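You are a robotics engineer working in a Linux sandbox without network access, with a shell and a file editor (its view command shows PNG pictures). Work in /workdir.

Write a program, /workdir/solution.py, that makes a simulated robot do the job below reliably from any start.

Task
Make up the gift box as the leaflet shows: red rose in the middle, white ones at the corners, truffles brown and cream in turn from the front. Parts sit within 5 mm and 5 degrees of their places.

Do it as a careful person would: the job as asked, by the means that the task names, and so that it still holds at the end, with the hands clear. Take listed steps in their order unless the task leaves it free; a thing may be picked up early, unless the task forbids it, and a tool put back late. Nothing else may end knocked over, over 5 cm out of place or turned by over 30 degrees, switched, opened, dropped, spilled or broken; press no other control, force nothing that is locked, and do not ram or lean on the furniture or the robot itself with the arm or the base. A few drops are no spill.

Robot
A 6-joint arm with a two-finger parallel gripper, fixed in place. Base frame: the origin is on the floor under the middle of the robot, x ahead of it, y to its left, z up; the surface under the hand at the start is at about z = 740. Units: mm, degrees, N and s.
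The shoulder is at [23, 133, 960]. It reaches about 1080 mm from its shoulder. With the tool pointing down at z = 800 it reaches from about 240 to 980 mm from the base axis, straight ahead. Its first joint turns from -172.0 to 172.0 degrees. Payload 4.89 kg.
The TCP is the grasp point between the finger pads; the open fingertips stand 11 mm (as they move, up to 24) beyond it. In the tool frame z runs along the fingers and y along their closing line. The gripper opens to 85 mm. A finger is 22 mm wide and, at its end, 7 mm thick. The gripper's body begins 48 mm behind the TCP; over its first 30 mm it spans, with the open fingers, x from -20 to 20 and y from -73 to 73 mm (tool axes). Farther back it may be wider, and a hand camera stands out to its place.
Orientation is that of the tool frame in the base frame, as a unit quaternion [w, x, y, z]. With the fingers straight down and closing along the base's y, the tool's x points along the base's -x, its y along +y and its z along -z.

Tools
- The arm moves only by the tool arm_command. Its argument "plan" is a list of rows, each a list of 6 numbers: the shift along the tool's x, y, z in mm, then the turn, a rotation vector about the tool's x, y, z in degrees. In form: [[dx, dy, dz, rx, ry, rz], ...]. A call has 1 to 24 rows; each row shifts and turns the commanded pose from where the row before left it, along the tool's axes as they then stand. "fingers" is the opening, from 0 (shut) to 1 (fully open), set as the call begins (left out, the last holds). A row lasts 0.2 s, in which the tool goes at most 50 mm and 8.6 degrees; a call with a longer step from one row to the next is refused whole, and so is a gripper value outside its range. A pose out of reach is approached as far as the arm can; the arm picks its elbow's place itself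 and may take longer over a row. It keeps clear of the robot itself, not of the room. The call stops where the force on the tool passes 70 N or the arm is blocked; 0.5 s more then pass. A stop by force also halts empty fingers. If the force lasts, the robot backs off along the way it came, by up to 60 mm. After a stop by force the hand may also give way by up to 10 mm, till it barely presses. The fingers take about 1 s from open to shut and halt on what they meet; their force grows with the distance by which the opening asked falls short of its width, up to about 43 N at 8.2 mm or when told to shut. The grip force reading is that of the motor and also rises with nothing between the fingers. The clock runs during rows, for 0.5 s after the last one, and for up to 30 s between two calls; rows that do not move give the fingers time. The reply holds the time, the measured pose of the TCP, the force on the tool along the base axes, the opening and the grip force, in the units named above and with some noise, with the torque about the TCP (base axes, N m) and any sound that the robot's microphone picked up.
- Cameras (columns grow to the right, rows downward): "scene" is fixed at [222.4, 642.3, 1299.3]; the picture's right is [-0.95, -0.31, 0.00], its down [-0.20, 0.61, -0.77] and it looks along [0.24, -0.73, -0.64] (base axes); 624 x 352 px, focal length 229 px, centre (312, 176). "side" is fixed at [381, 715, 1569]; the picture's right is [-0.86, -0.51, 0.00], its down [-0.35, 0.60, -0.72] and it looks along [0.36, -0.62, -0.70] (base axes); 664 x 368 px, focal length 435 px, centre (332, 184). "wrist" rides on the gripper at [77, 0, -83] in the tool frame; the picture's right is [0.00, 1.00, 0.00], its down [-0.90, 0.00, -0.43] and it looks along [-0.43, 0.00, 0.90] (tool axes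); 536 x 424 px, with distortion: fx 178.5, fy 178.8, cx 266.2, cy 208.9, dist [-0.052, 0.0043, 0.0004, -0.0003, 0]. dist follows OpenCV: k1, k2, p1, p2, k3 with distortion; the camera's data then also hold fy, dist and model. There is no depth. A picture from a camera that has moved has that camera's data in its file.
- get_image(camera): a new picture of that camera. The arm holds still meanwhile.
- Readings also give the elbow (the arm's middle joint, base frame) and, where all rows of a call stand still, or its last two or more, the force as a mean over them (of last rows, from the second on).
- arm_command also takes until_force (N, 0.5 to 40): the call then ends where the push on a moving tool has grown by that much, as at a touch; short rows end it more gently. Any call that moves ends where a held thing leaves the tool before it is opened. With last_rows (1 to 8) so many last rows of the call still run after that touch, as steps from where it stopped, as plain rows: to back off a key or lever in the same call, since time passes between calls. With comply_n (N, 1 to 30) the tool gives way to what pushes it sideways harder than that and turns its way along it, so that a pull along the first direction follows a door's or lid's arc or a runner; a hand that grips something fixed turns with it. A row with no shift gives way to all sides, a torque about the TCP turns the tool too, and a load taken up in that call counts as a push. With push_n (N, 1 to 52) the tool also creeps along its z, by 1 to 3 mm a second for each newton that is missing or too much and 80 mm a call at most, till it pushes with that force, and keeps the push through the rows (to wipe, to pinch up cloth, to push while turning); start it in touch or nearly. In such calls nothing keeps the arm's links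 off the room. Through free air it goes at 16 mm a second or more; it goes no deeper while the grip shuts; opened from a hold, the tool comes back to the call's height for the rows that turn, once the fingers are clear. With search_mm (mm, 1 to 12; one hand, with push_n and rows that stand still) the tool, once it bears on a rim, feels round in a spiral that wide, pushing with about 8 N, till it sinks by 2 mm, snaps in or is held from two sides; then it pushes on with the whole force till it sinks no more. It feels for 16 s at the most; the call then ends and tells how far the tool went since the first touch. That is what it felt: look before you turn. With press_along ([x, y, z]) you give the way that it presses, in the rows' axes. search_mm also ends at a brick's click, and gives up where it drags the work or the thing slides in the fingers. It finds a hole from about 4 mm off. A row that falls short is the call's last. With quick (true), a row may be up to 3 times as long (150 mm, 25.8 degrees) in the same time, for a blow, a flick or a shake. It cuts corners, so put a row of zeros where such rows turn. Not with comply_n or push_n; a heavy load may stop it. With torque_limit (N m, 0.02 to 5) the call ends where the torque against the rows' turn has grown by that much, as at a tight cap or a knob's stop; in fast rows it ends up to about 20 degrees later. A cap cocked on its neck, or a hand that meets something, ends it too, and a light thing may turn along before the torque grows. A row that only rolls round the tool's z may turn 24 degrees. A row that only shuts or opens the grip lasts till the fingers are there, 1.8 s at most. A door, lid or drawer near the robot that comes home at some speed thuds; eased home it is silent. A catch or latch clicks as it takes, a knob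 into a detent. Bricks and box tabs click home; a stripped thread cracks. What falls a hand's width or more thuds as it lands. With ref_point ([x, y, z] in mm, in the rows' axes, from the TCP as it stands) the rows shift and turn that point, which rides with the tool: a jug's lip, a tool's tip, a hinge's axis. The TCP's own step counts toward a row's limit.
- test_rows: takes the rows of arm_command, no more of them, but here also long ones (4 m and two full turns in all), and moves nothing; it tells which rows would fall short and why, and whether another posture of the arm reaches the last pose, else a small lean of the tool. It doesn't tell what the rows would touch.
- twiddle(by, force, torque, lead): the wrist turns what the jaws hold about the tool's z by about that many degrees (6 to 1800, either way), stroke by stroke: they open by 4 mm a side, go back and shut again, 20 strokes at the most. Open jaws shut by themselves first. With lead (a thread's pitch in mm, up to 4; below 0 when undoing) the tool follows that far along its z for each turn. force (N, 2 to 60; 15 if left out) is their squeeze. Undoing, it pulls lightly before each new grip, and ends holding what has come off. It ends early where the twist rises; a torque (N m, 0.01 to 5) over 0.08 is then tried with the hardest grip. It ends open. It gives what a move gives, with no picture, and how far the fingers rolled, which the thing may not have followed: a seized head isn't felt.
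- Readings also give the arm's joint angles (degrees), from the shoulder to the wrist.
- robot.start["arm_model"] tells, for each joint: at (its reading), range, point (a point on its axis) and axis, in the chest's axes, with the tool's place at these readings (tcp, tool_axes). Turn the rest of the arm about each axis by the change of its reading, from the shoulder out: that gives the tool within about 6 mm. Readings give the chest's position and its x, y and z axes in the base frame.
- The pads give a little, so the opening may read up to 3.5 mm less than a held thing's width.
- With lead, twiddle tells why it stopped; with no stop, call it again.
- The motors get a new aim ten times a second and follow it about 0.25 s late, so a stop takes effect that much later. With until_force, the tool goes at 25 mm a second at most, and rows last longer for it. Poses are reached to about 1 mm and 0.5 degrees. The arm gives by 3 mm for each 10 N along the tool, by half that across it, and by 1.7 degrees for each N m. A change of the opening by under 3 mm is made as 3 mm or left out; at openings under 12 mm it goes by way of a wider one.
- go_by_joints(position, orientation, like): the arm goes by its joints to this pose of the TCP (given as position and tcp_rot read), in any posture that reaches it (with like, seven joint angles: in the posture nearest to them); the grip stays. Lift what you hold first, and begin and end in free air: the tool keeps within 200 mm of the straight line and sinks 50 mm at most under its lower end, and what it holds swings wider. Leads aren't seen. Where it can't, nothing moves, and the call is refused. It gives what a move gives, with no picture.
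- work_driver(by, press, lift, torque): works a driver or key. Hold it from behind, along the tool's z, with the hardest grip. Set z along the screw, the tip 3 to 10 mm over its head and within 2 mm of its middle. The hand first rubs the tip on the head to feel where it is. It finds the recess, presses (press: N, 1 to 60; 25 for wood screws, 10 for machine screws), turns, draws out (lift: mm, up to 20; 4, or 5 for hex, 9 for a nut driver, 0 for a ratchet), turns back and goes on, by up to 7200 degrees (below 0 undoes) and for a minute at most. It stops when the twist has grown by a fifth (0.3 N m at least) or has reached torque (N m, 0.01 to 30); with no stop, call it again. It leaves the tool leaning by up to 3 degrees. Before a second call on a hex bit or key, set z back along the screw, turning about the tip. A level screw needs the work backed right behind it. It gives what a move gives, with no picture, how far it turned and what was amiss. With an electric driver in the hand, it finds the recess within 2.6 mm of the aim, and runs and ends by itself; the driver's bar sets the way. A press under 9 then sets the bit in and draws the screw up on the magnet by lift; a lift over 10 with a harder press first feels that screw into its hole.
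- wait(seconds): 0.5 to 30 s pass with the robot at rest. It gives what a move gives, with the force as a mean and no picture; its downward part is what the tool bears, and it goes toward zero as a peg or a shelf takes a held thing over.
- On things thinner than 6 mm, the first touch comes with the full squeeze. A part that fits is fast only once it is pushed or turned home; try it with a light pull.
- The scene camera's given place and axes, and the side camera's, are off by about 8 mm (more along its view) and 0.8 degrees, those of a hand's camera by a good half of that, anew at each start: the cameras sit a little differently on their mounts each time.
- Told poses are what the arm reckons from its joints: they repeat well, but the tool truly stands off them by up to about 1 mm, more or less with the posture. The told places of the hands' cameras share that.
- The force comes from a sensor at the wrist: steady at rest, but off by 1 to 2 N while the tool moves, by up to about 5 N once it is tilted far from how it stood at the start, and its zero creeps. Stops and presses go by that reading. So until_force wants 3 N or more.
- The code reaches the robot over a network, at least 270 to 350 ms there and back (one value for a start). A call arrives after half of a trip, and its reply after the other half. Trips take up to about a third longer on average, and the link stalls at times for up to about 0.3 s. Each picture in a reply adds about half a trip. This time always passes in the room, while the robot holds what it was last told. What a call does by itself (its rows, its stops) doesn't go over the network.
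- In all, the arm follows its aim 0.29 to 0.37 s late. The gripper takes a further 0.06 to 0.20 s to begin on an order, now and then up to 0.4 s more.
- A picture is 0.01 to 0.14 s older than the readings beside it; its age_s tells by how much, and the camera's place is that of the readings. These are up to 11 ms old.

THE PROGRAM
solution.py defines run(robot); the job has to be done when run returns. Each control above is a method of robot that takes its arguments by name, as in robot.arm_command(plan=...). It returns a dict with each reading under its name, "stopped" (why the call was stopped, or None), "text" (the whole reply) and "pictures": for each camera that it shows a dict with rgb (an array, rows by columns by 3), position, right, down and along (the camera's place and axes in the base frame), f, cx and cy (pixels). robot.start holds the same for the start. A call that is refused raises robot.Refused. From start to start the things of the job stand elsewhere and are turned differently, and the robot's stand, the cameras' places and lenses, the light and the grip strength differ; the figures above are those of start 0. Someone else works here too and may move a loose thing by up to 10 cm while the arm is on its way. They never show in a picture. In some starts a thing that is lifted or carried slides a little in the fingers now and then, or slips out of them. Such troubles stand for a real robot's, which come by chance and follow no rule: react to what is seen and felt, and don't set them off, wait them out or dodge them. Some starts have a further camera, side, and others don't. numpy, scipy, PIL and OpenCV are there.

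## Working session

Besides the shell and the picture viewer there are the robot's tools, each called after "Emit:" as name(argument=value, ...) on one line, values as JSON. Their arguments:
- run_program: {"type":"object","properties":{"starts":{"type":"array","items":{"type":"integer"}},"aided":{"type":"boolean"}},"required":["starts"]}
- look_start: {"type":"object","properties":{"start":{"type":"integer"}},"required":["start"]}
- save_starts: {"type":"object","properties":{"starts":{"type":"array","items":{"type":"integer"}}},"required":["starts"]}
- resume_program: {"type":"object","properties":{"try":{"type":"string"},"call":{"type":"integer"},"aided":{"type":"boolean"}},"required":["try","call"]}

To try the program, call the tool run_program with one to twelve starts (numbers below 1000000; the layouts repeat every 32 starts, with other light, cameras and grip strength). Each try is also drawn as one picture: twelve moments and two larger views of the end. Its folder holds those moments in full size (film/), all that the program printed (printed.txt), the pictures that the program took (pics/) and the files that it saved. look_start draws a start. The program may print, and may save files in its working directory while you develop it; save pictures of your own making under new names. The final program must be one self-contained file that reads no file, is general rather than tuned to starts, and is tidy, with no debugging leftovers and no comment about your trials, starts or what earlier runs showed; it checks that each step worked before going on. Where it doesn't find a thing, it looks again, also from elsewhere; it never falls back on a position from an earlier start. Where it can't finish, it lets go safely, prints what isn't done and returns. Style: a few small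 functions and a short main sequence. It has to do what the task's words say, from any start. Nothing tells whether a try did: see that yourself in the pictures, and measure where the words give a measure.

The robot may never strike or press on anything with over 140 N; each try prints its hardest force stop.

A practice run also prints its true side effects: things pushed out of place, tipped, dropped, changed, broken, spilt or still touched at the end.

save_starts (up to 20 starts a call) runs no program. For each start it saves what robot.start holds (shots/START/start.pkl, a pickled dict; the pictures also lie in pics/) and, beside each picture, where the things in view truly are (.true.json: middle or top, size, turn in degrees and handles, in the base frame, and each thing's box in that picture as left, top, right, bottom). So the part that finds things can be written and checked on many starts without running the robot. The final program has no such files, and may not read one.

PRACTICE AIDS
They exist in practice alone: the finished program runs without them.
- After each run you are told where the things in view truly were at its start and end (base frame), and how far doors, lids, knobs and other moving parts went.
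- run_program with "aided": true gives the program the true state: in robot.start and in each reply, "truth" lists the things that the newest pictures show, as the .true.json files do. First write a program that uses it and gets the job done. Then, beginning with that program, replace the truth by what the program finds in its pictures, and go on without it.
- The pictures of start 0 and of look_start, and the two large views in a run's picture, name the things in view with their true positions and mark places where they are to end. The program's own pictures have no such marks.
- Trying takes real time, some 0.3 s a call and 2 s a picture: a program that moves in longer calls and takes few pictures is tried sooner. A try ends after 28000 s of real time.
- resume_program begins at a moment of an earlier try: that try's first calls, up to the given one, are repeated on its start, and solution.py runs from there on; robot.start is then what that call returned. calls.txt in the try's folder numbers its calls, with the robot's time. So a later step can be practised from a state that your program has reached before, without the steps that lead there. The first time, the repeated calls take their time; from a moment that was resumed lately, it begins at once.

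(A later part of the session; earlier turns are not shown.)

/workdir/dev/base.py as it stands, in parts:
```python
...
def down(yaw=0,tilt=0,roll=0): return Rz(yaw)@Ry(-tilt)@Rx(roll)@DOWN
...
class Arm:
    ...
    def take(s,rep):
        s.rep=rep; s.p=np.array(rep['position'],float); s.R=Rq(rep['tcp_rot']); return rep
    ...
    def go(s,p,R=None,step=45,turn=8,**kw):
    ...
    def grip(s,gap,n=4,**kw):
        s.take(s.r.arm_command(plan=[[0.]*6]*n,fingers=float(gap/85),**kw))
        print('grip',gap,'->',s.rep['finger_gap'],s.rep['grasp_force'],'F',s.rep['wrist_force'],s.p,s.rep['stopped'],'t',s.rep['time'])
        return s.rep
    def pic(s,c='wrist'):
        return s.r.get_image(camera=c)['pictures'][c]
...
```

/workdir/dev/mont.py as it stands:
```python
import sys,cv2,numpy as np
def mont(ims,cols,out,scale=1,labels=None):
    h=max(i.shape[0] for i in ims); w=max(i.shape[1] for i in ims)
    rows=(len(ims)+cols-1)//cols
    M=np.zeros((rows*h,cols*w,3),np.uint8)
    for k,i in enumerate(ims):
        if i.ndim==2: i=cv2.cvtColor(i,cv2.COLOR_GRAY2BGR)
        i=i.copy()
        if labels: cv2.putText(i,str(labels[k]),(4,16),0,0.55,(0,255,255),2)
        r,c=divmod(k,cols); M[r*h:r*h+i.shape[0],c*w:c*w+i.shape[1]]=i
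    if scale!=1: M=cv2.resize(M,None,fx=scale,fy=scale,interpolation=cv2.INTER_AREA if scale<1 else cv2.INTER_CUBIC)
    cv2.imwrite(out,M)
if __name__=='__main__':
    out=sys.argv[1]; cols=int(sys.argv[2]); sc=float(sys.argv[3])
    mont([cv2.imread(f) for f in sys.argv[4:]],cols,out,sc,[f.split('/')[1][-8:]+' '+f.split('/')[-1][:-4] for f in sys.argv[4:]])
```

View /workdir/tmp/a.png

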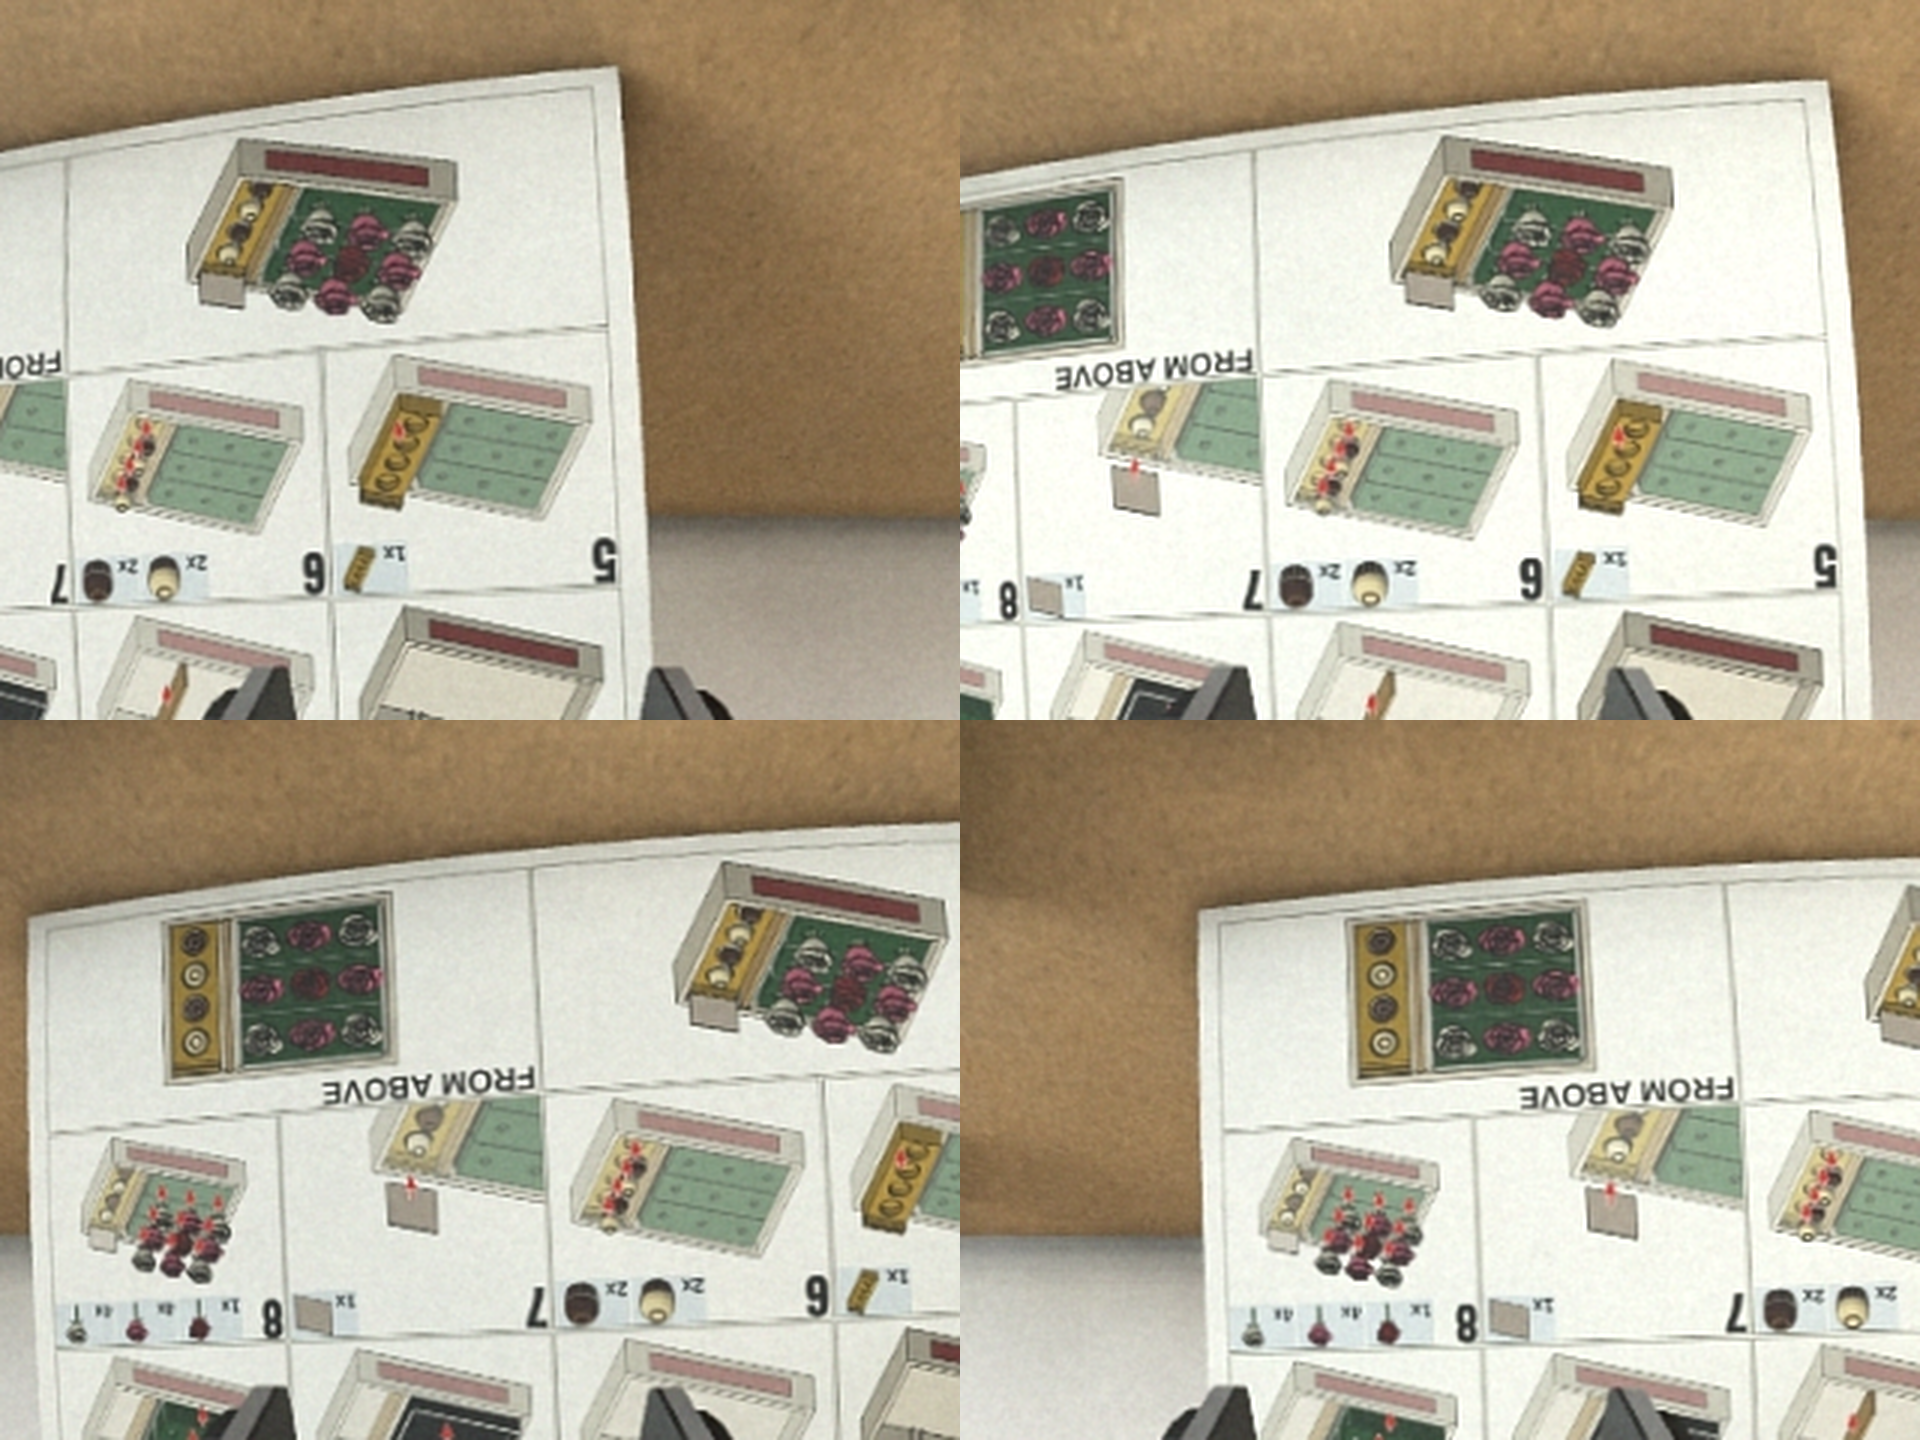

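View /workdir/tmp/b.png

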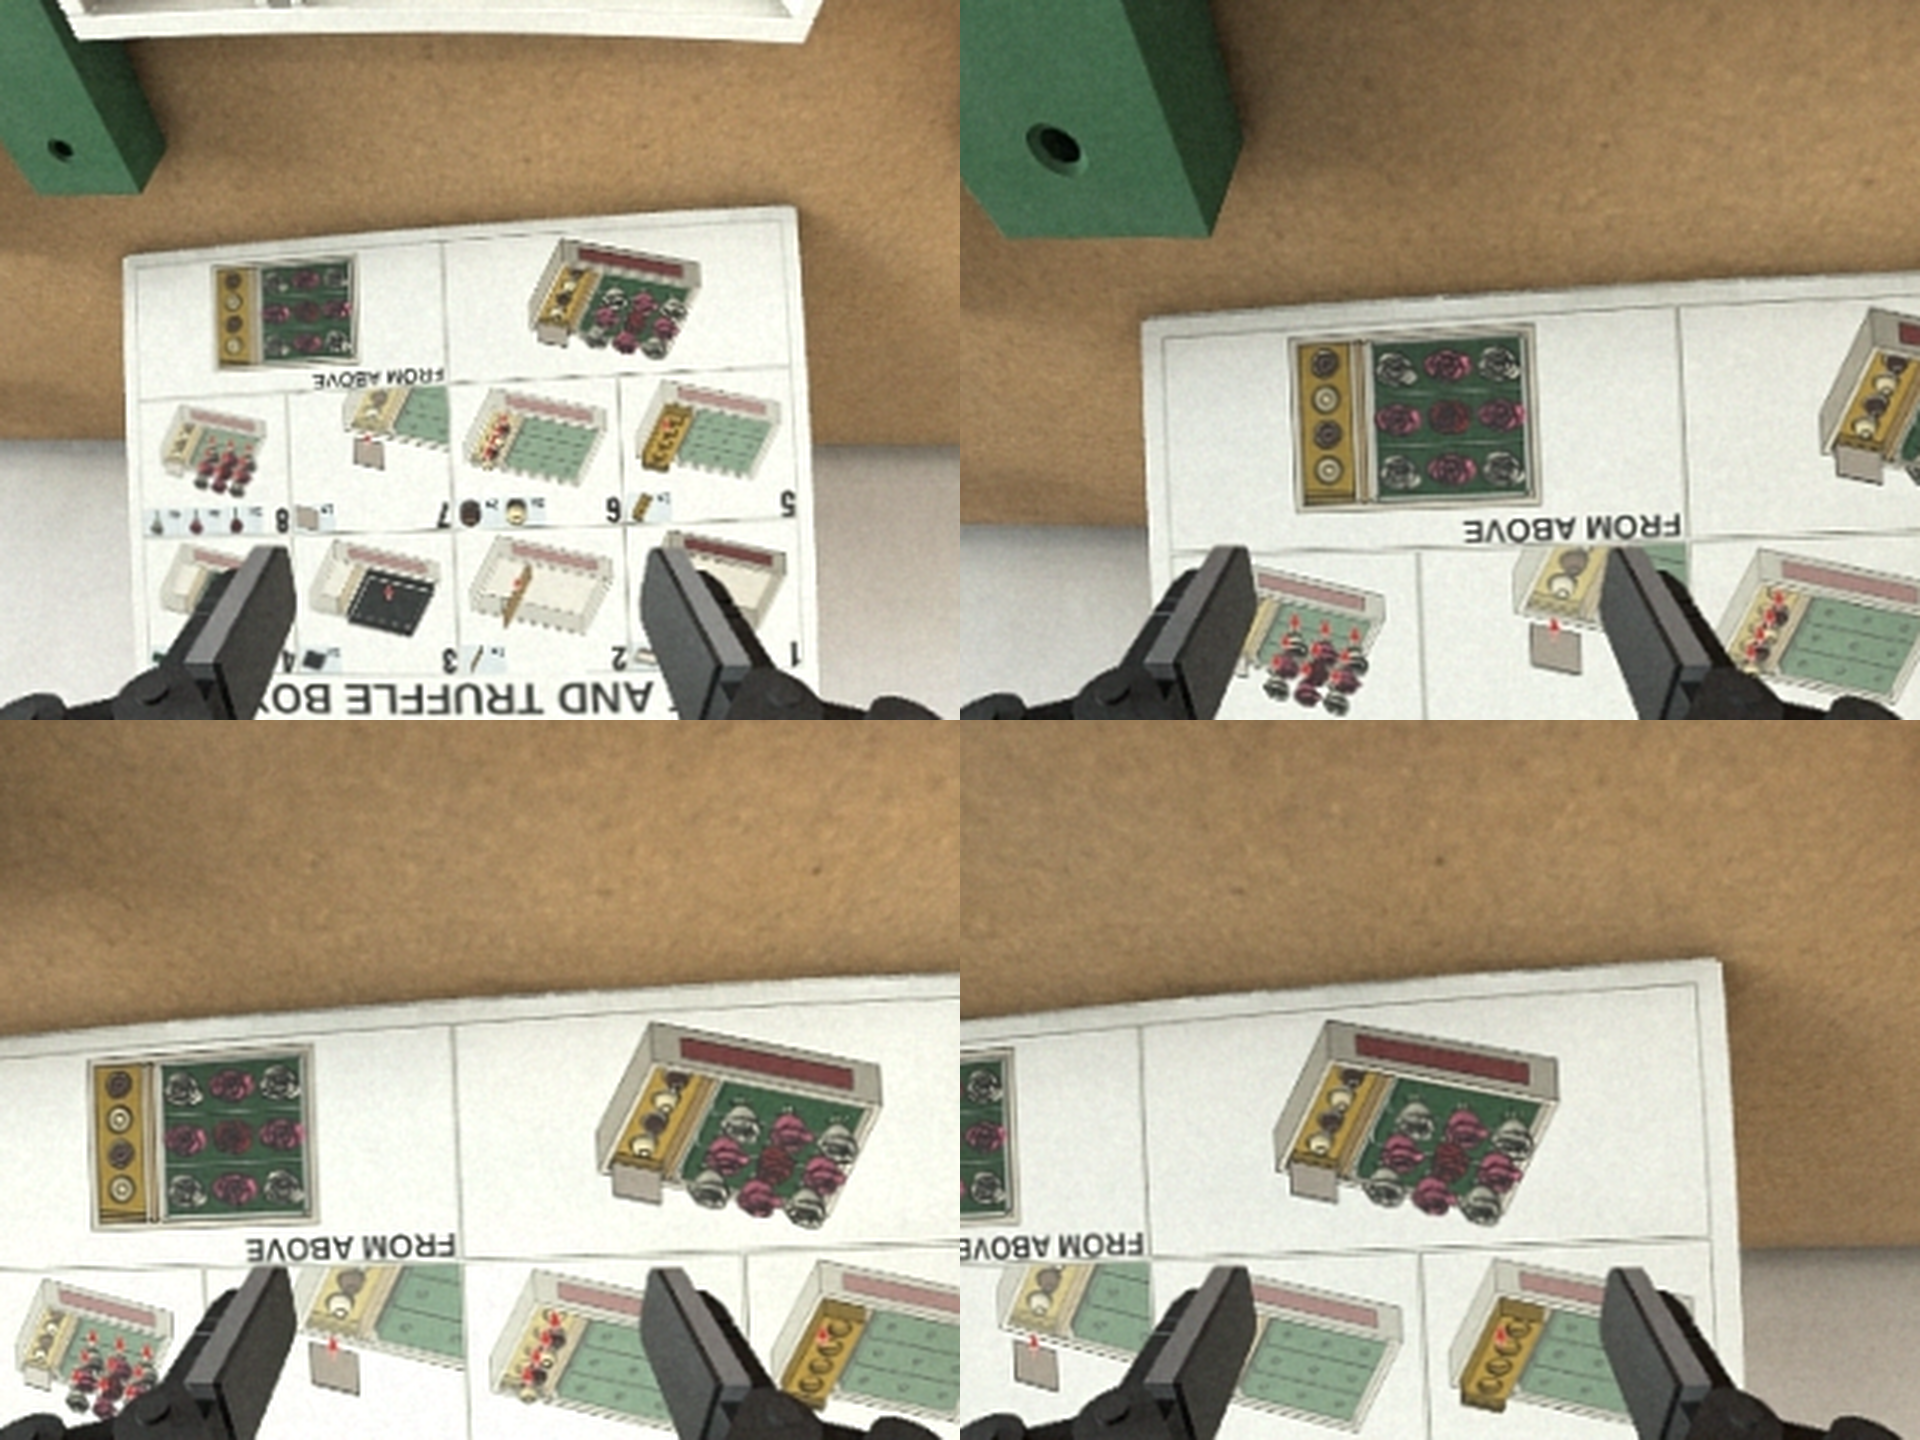

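```bash
cd /workdir; cat > dev/v.py <<'E'
import sys,glob,cv2
sys.path.insert(0,'/workdir/dev')
from mont import mont
# v.py run out cols scale crop(x0,y0,x1,y1) ids...
run,out,cols,sc,crop=sys.argv[1:6]; ids=sys.argv[6:]
x0,y0,x1,y1=map(int,crop.split(',')) if crop!='-' else (0,0,999,999)
fs=sorted(glob.glob(f'/workdir/runs/{run}*/pics/[0-9]*_*.png'),key=lambda f:int(f.split('/')[-1].split('_')[0]))
sel=[]
for i in ids:
    if ':' in i:
        a,b=map(int,i.split(':')); sel+=[f for f in fs if a<=int(f.split('/')[-1].split('_')[0])<=b and not f.split('/')[-1].startswith('000')]
    else: sel+=[f for f in fs if int(f.split('/')[-1].split('_')[0])==int(i)]
ims=[cv2.resize(cv2.imread(f)[y0:y1,x0:x1],None,fx=float(sc),fy=float(sc),interpolation=cv2.INTER_CUBIC if float(sc)>=1 else cv2.INTER_AREA) for f in sel]
mont(ims,int(cols),f'/workdir/tmp/{out}.png',1,[f.split('/')[-1][:-4] for f in sel])
E
python3 dev/v.py 004 a 2 1.8 0,0,536,330 20 23 26 28 30 33;  python3 dev/v.py 004 b 2 1.8 0,0,536,330 35 38 40 43 45 49; python3 dev/v.py 004 c 2 1.8 0,0,536,330 51 53 56 58
```

```text
(no output)
```

View /workdir/tmp/a.png

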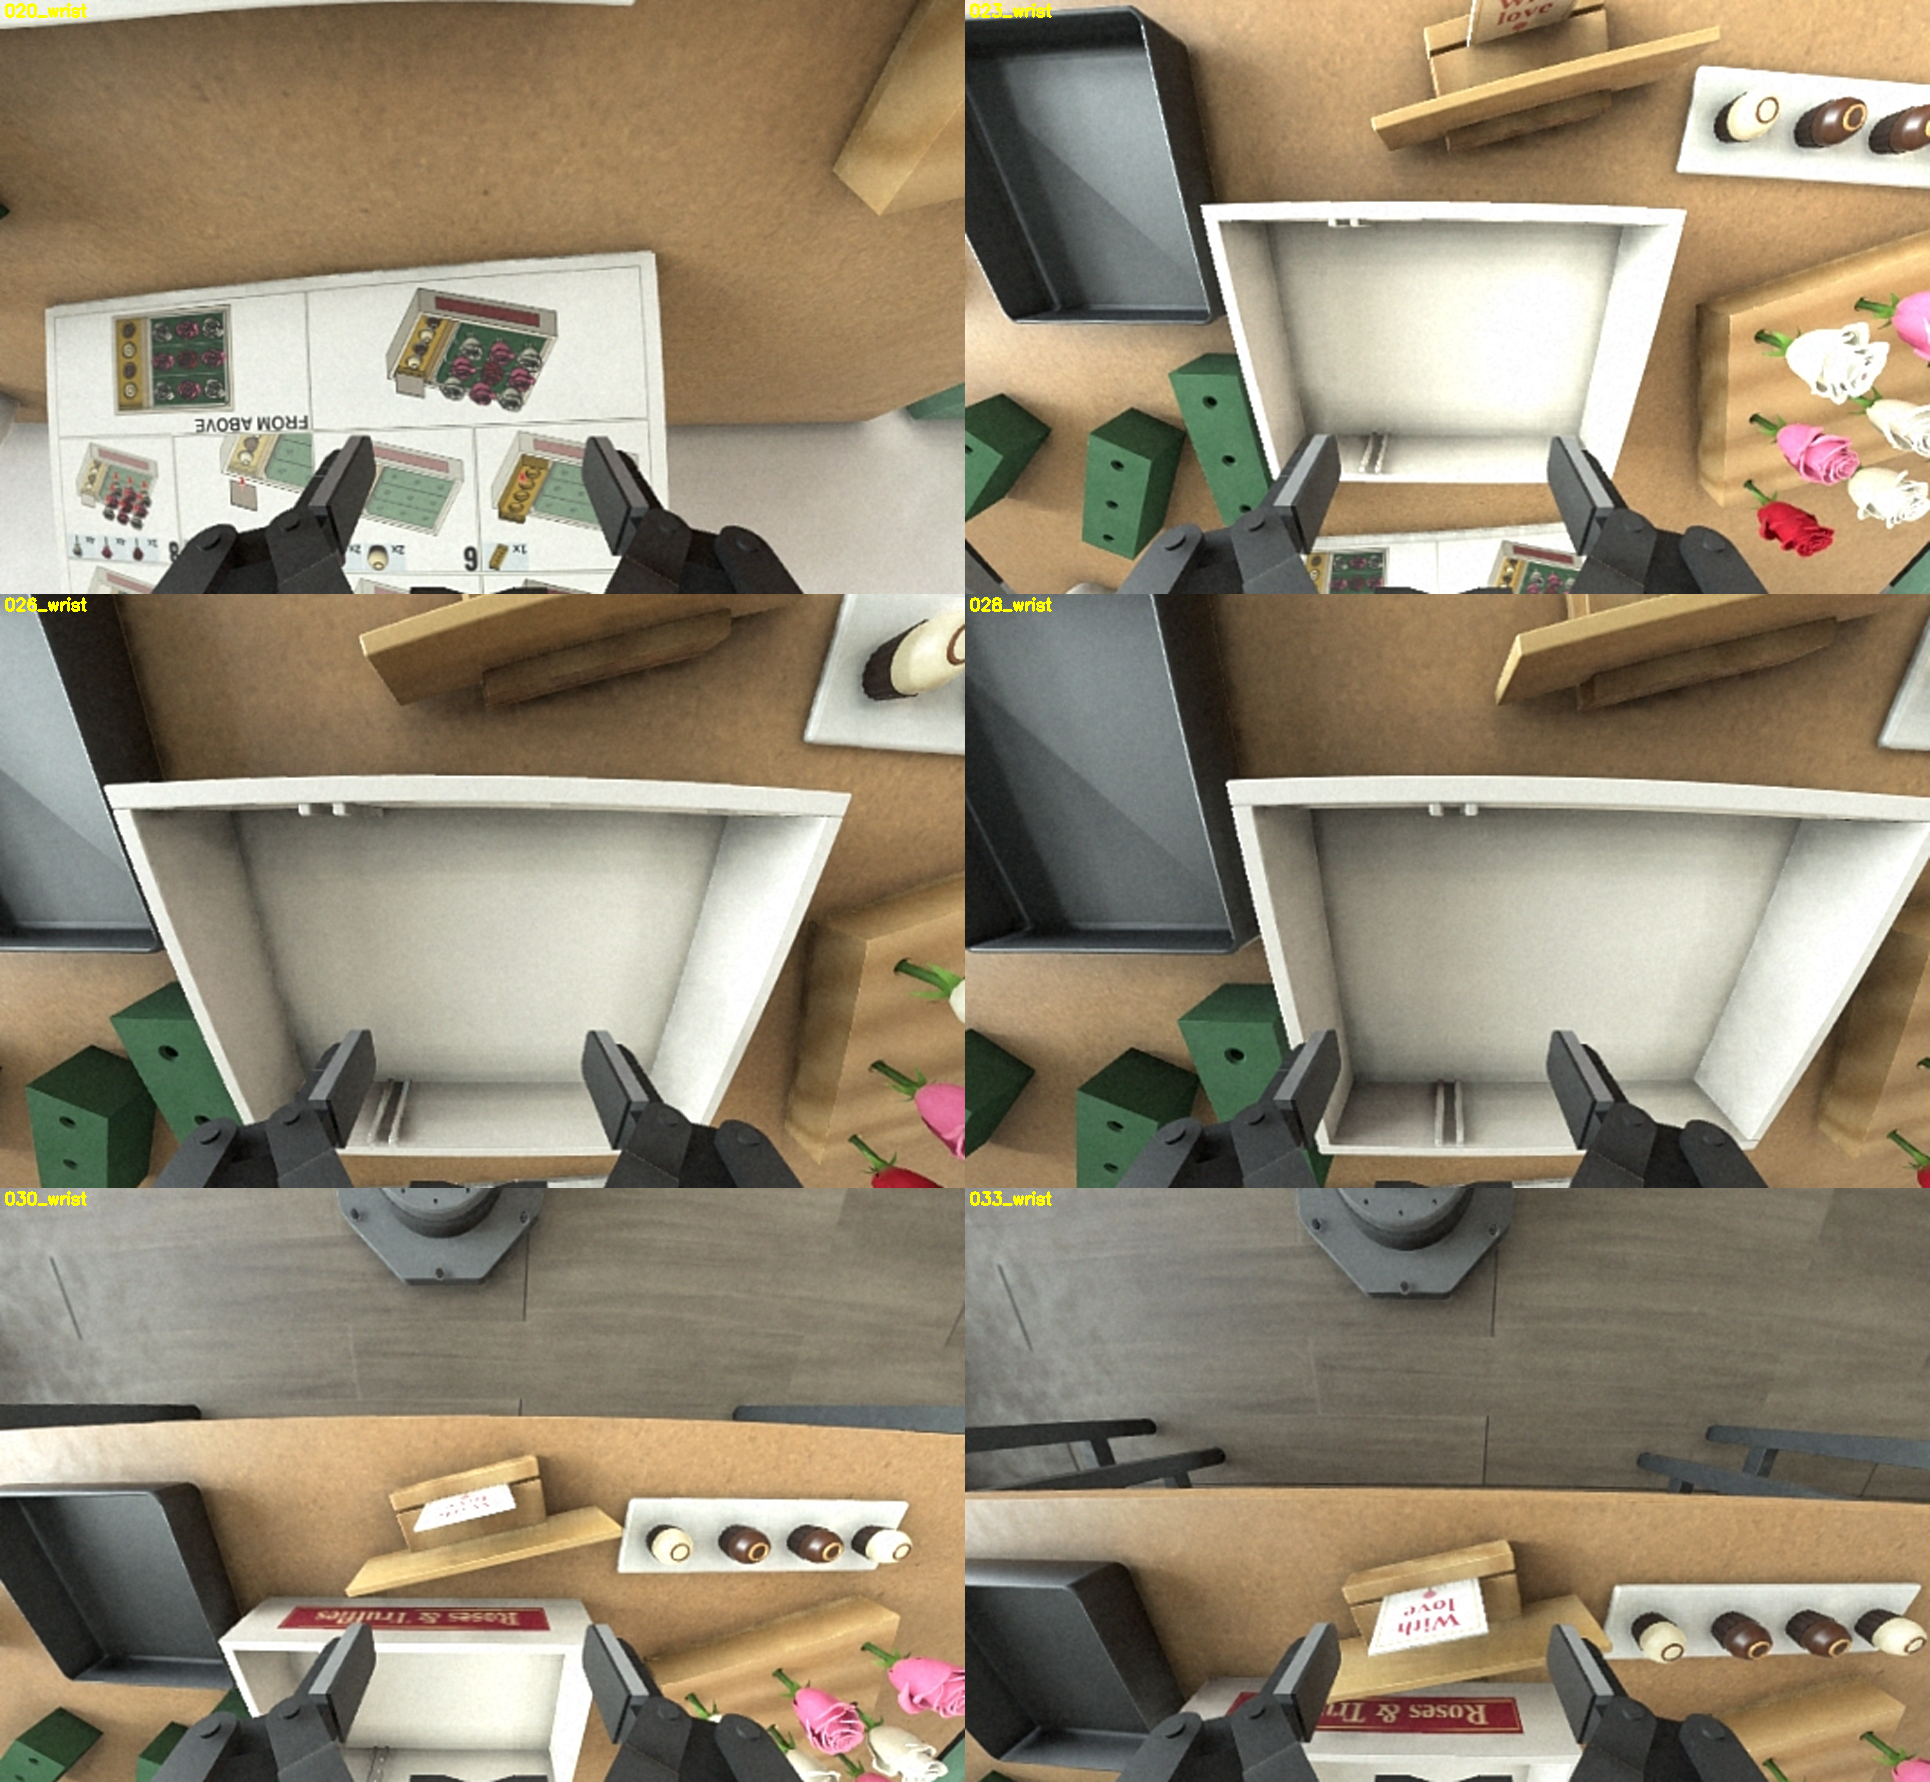

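View /workdir/tmp/b.png

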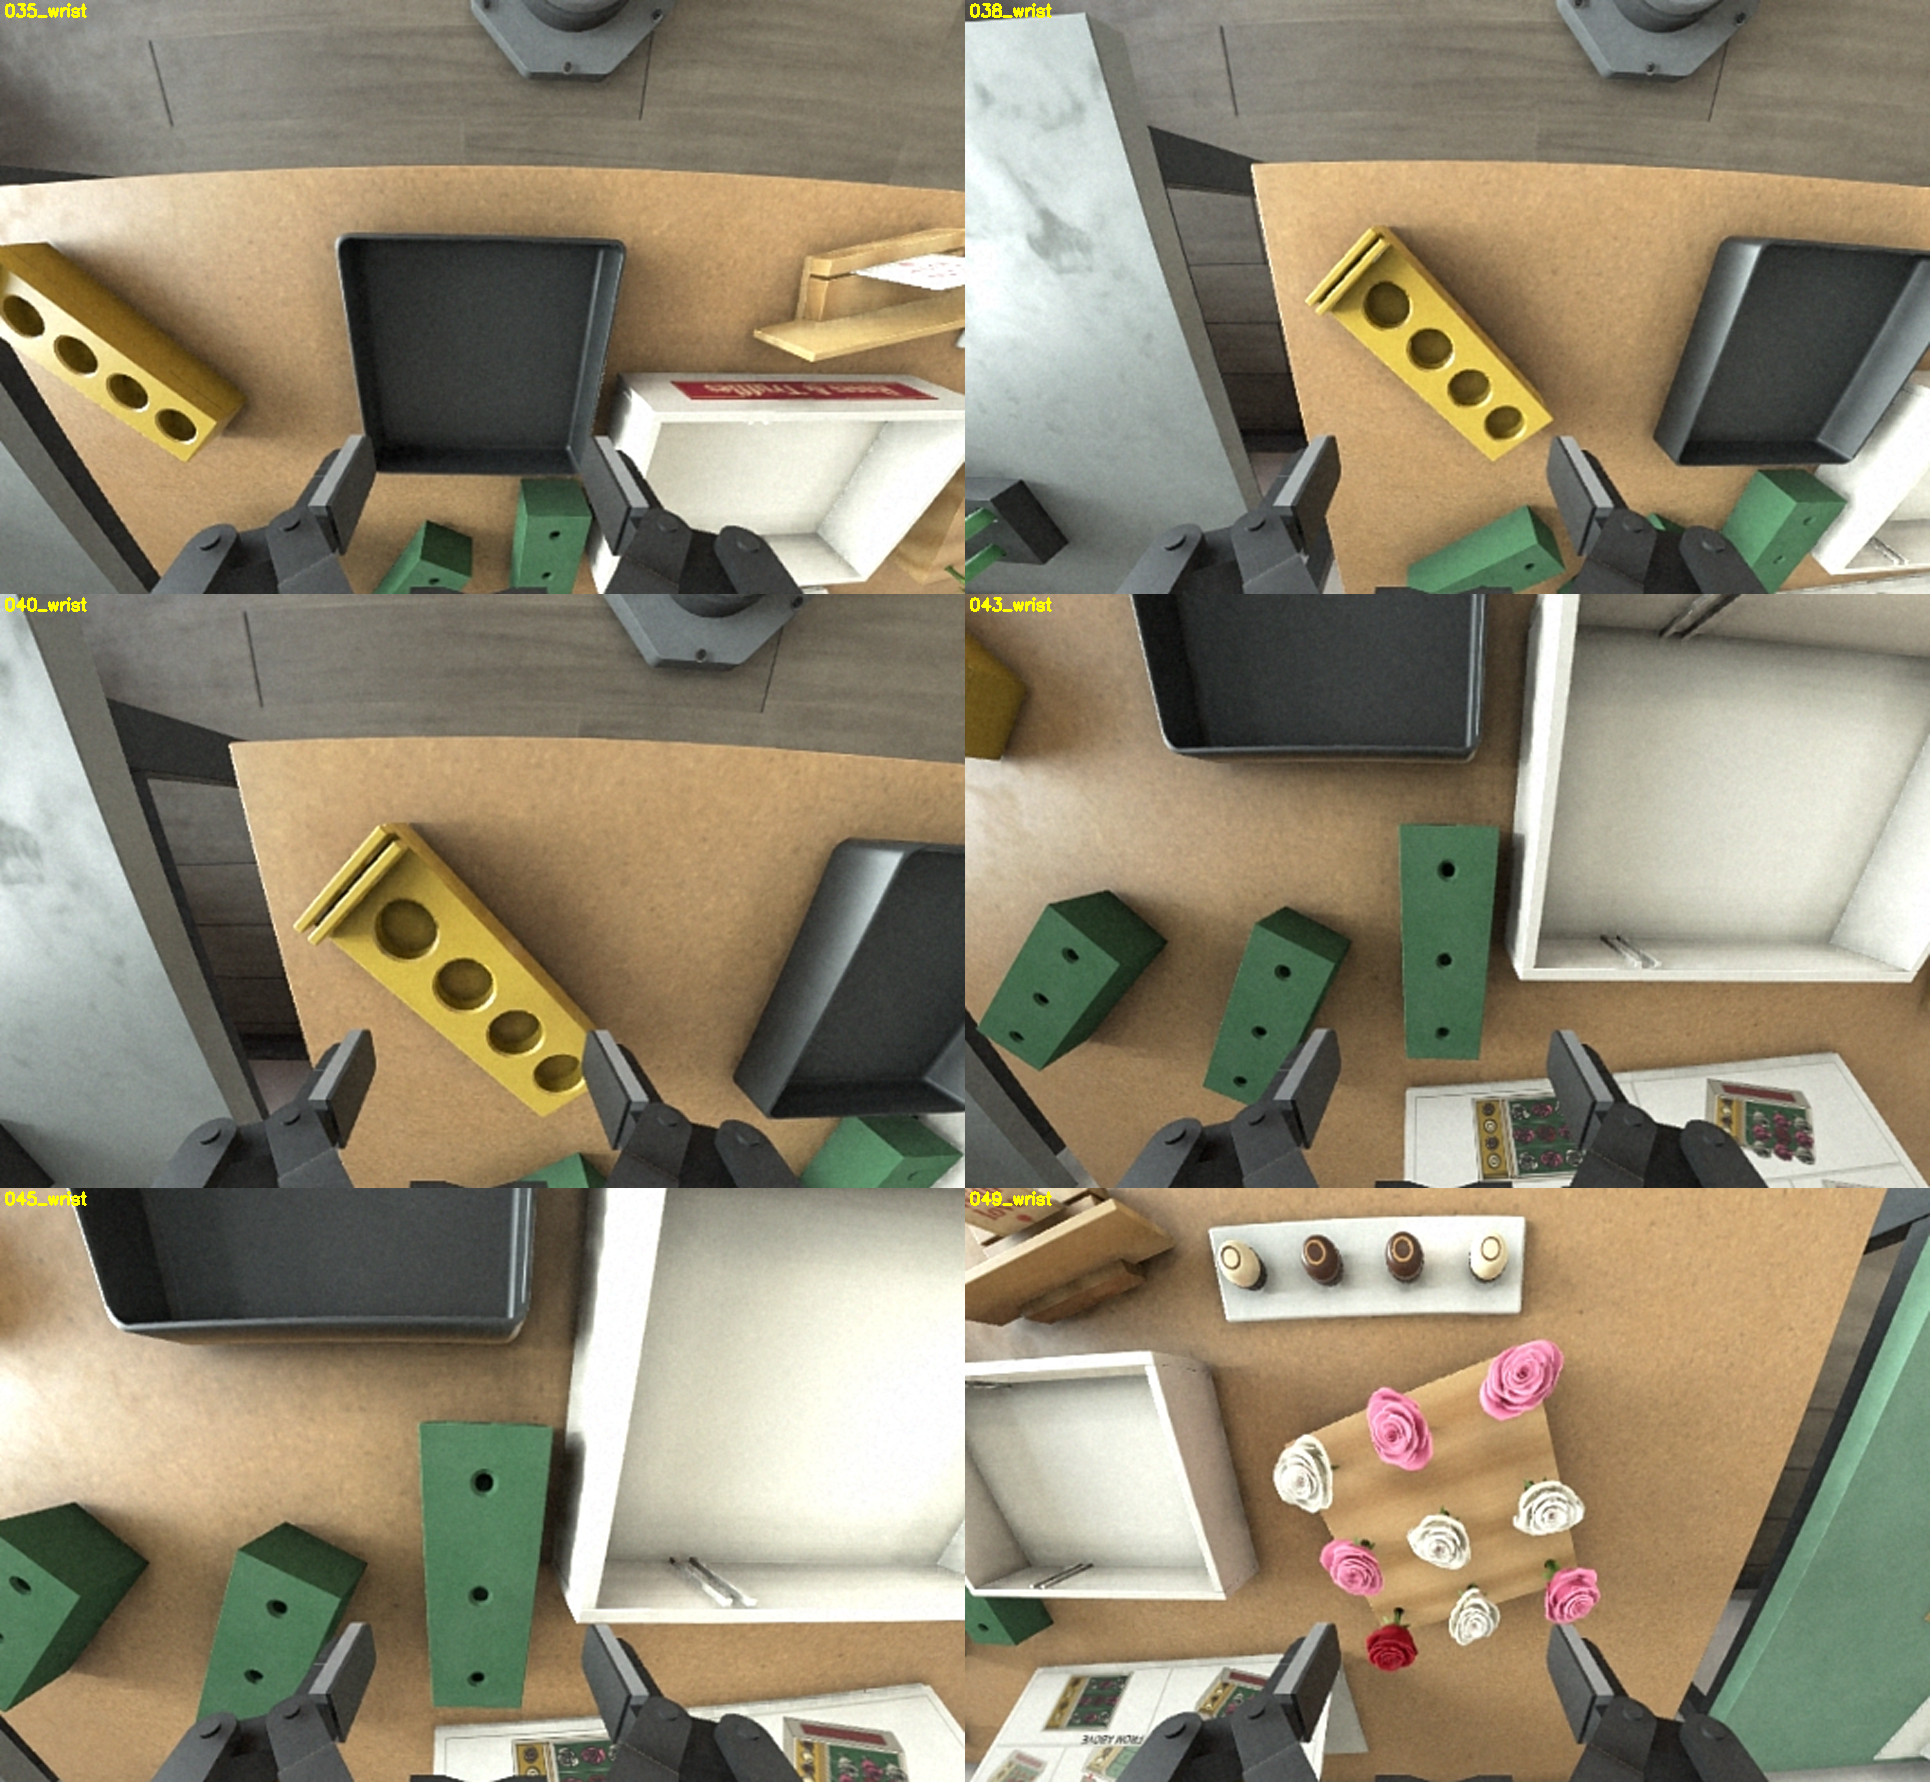

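View /workdir/tmp/c.png

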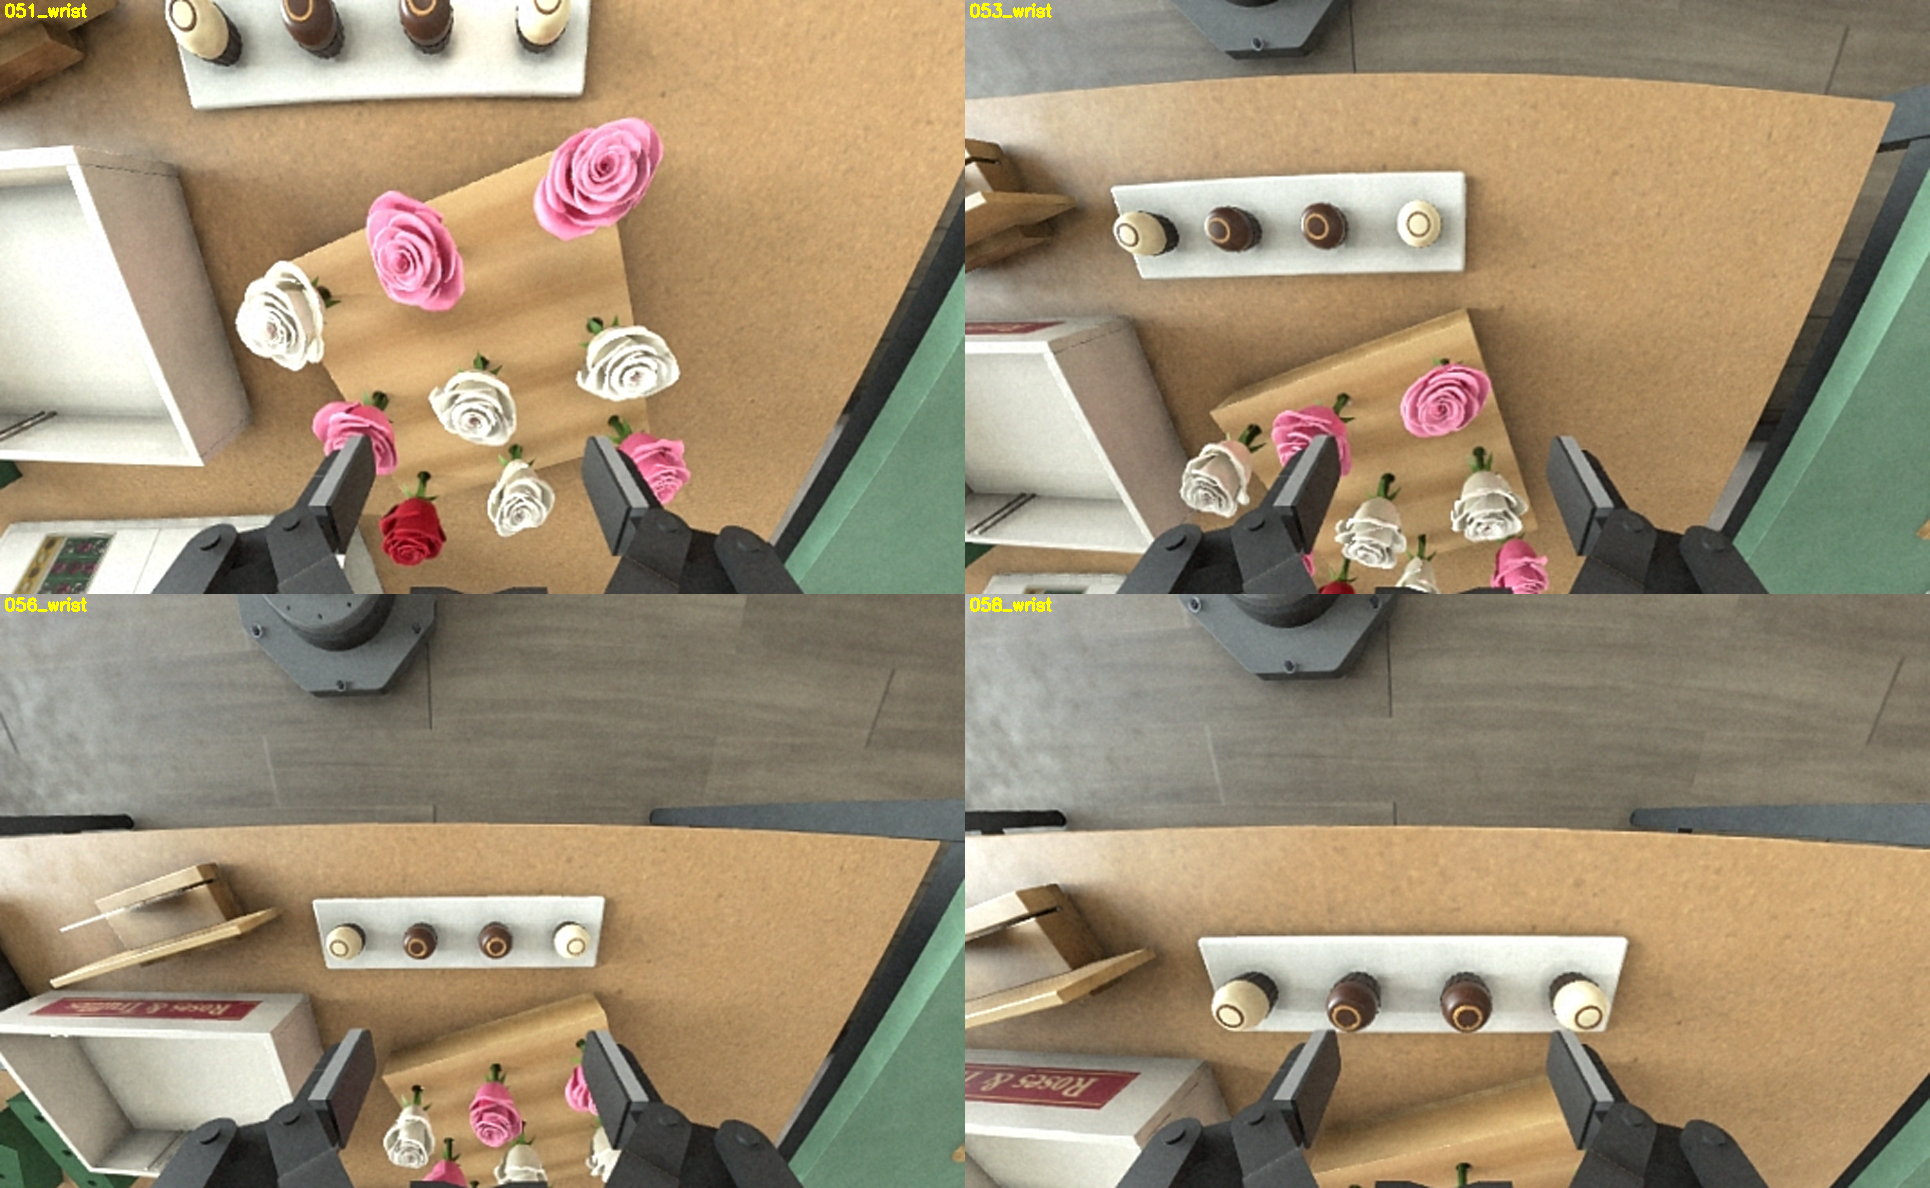

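View /workdir/runs/004_start0/film.png

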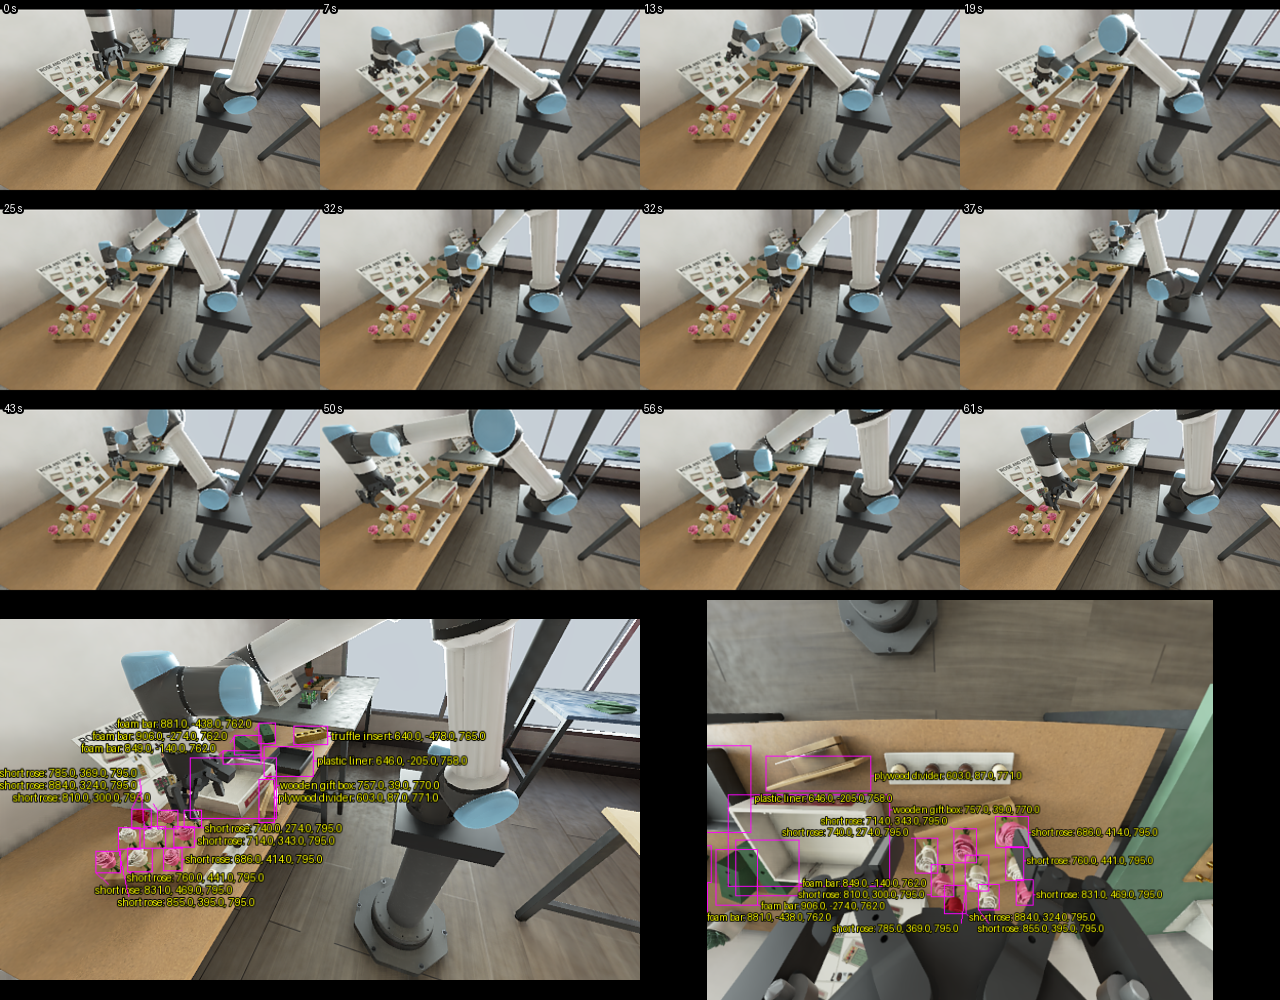

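```bash
cd /workdir; cat dev/base.py > solution.py; cat >> solution.py <<'E'
def run(robot):
    import time
    a=Arm(robot)
    a.go([757,39,950],down())
    print('-- still rows')
    for i in range(2):
        r=a.take(robot.arm_command(plan=[[0.]*6]*2)); print(r['position'],r['tcp_rot'],r['time'])
    print('-- corrections')
    for i in range(5): a.go([757,39,950],down())
    print('-- small steps')
    for d in [.3,.3,.3,.3,-.3,-.3,-.3,-.3,1,1,-1,-1]:
        r=a.take(robot.arm_command(plan=[[d,0,0,0,0,0]])); print(d,r['position'],r['tcp_rot'],r['time'])
    for yaw,tilt,roll,z in [(0,0,0,950),(0,-22,0,900),(0,20,0,900),(90,0,0,900),(90,-22,0,920),(160,0,0,900),(160,-22,0,900),(45,0,0,850),(-90,0,0,900),(-90,-22,0,920),(-160,-10,0,900),(-45,-10,0,870),(0,-10,20,900),(0,-10,-20,900)]:
        R=down(yaw,tilt,roll)
        if yaw==-90 and tilt==0: a.go([757,39,920],down())
        a.go([757,39,z],R); a.take(robot.arm_command(plan=[[0.]*6]*2)); a.pic()
    a.go([757,39,900],down())
    # floor of box at several openings
    for g in (85,70,55,40,25,10,0):
        a.grip(g,6)
        a.go([757,39,780],down())
        a.go([757,39,745],down(),step=2,until_force=4)
        r=a.take(robot.wait(seconds=.5)); print('touch',g,r['finger_gap'],r['position'],r['wrist_force'])
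        a.go([757,39,790],down())
        if g in (55,25,0): a.pic()
    a.go([757,39,900],down())
    a.go([780,560,900],down())
    a.go([780,560,780],down())
    a.go([780,560,745],down(),step=2,until_force=4)
    r=a.take(robot.wait(seconds=.5)); print('touch table',r['finger_gap'],r['position'],r['wrist_force']); print(r['text'])
    a.go([780,560,900],down())
    a.grip(85,6)
    def around(c,zs,yaws,tilt=0):
        for y in yaws:
            for z in zs:
                a.go([c[0],c[1],z],down(y,tilt)); a.take(robot.arm_command(plan=[[0.]*6]*2)); a.pic()
        a.go([c[0],c[1],900],down())
    around([600,330],[800],[0,80,-80])
    a.go([600,330,810],down(0,25)); a.pic(); a.go([600,330,900],down())
    a.go([590,87,900],down())
    around([590,87],[830],[14,104,-76,-150])
    a.go([646,-205,900],down())
    around([646,-205],[830],[0,90,-90])
    a.go([640,-478,900],down())
    around([640,-478],[815],[43,133,-47,-137])
    a.go([849,-140,900],down())
    around([849,-140],[810],[0,90,-90])
E
```

```text
(no output)
```

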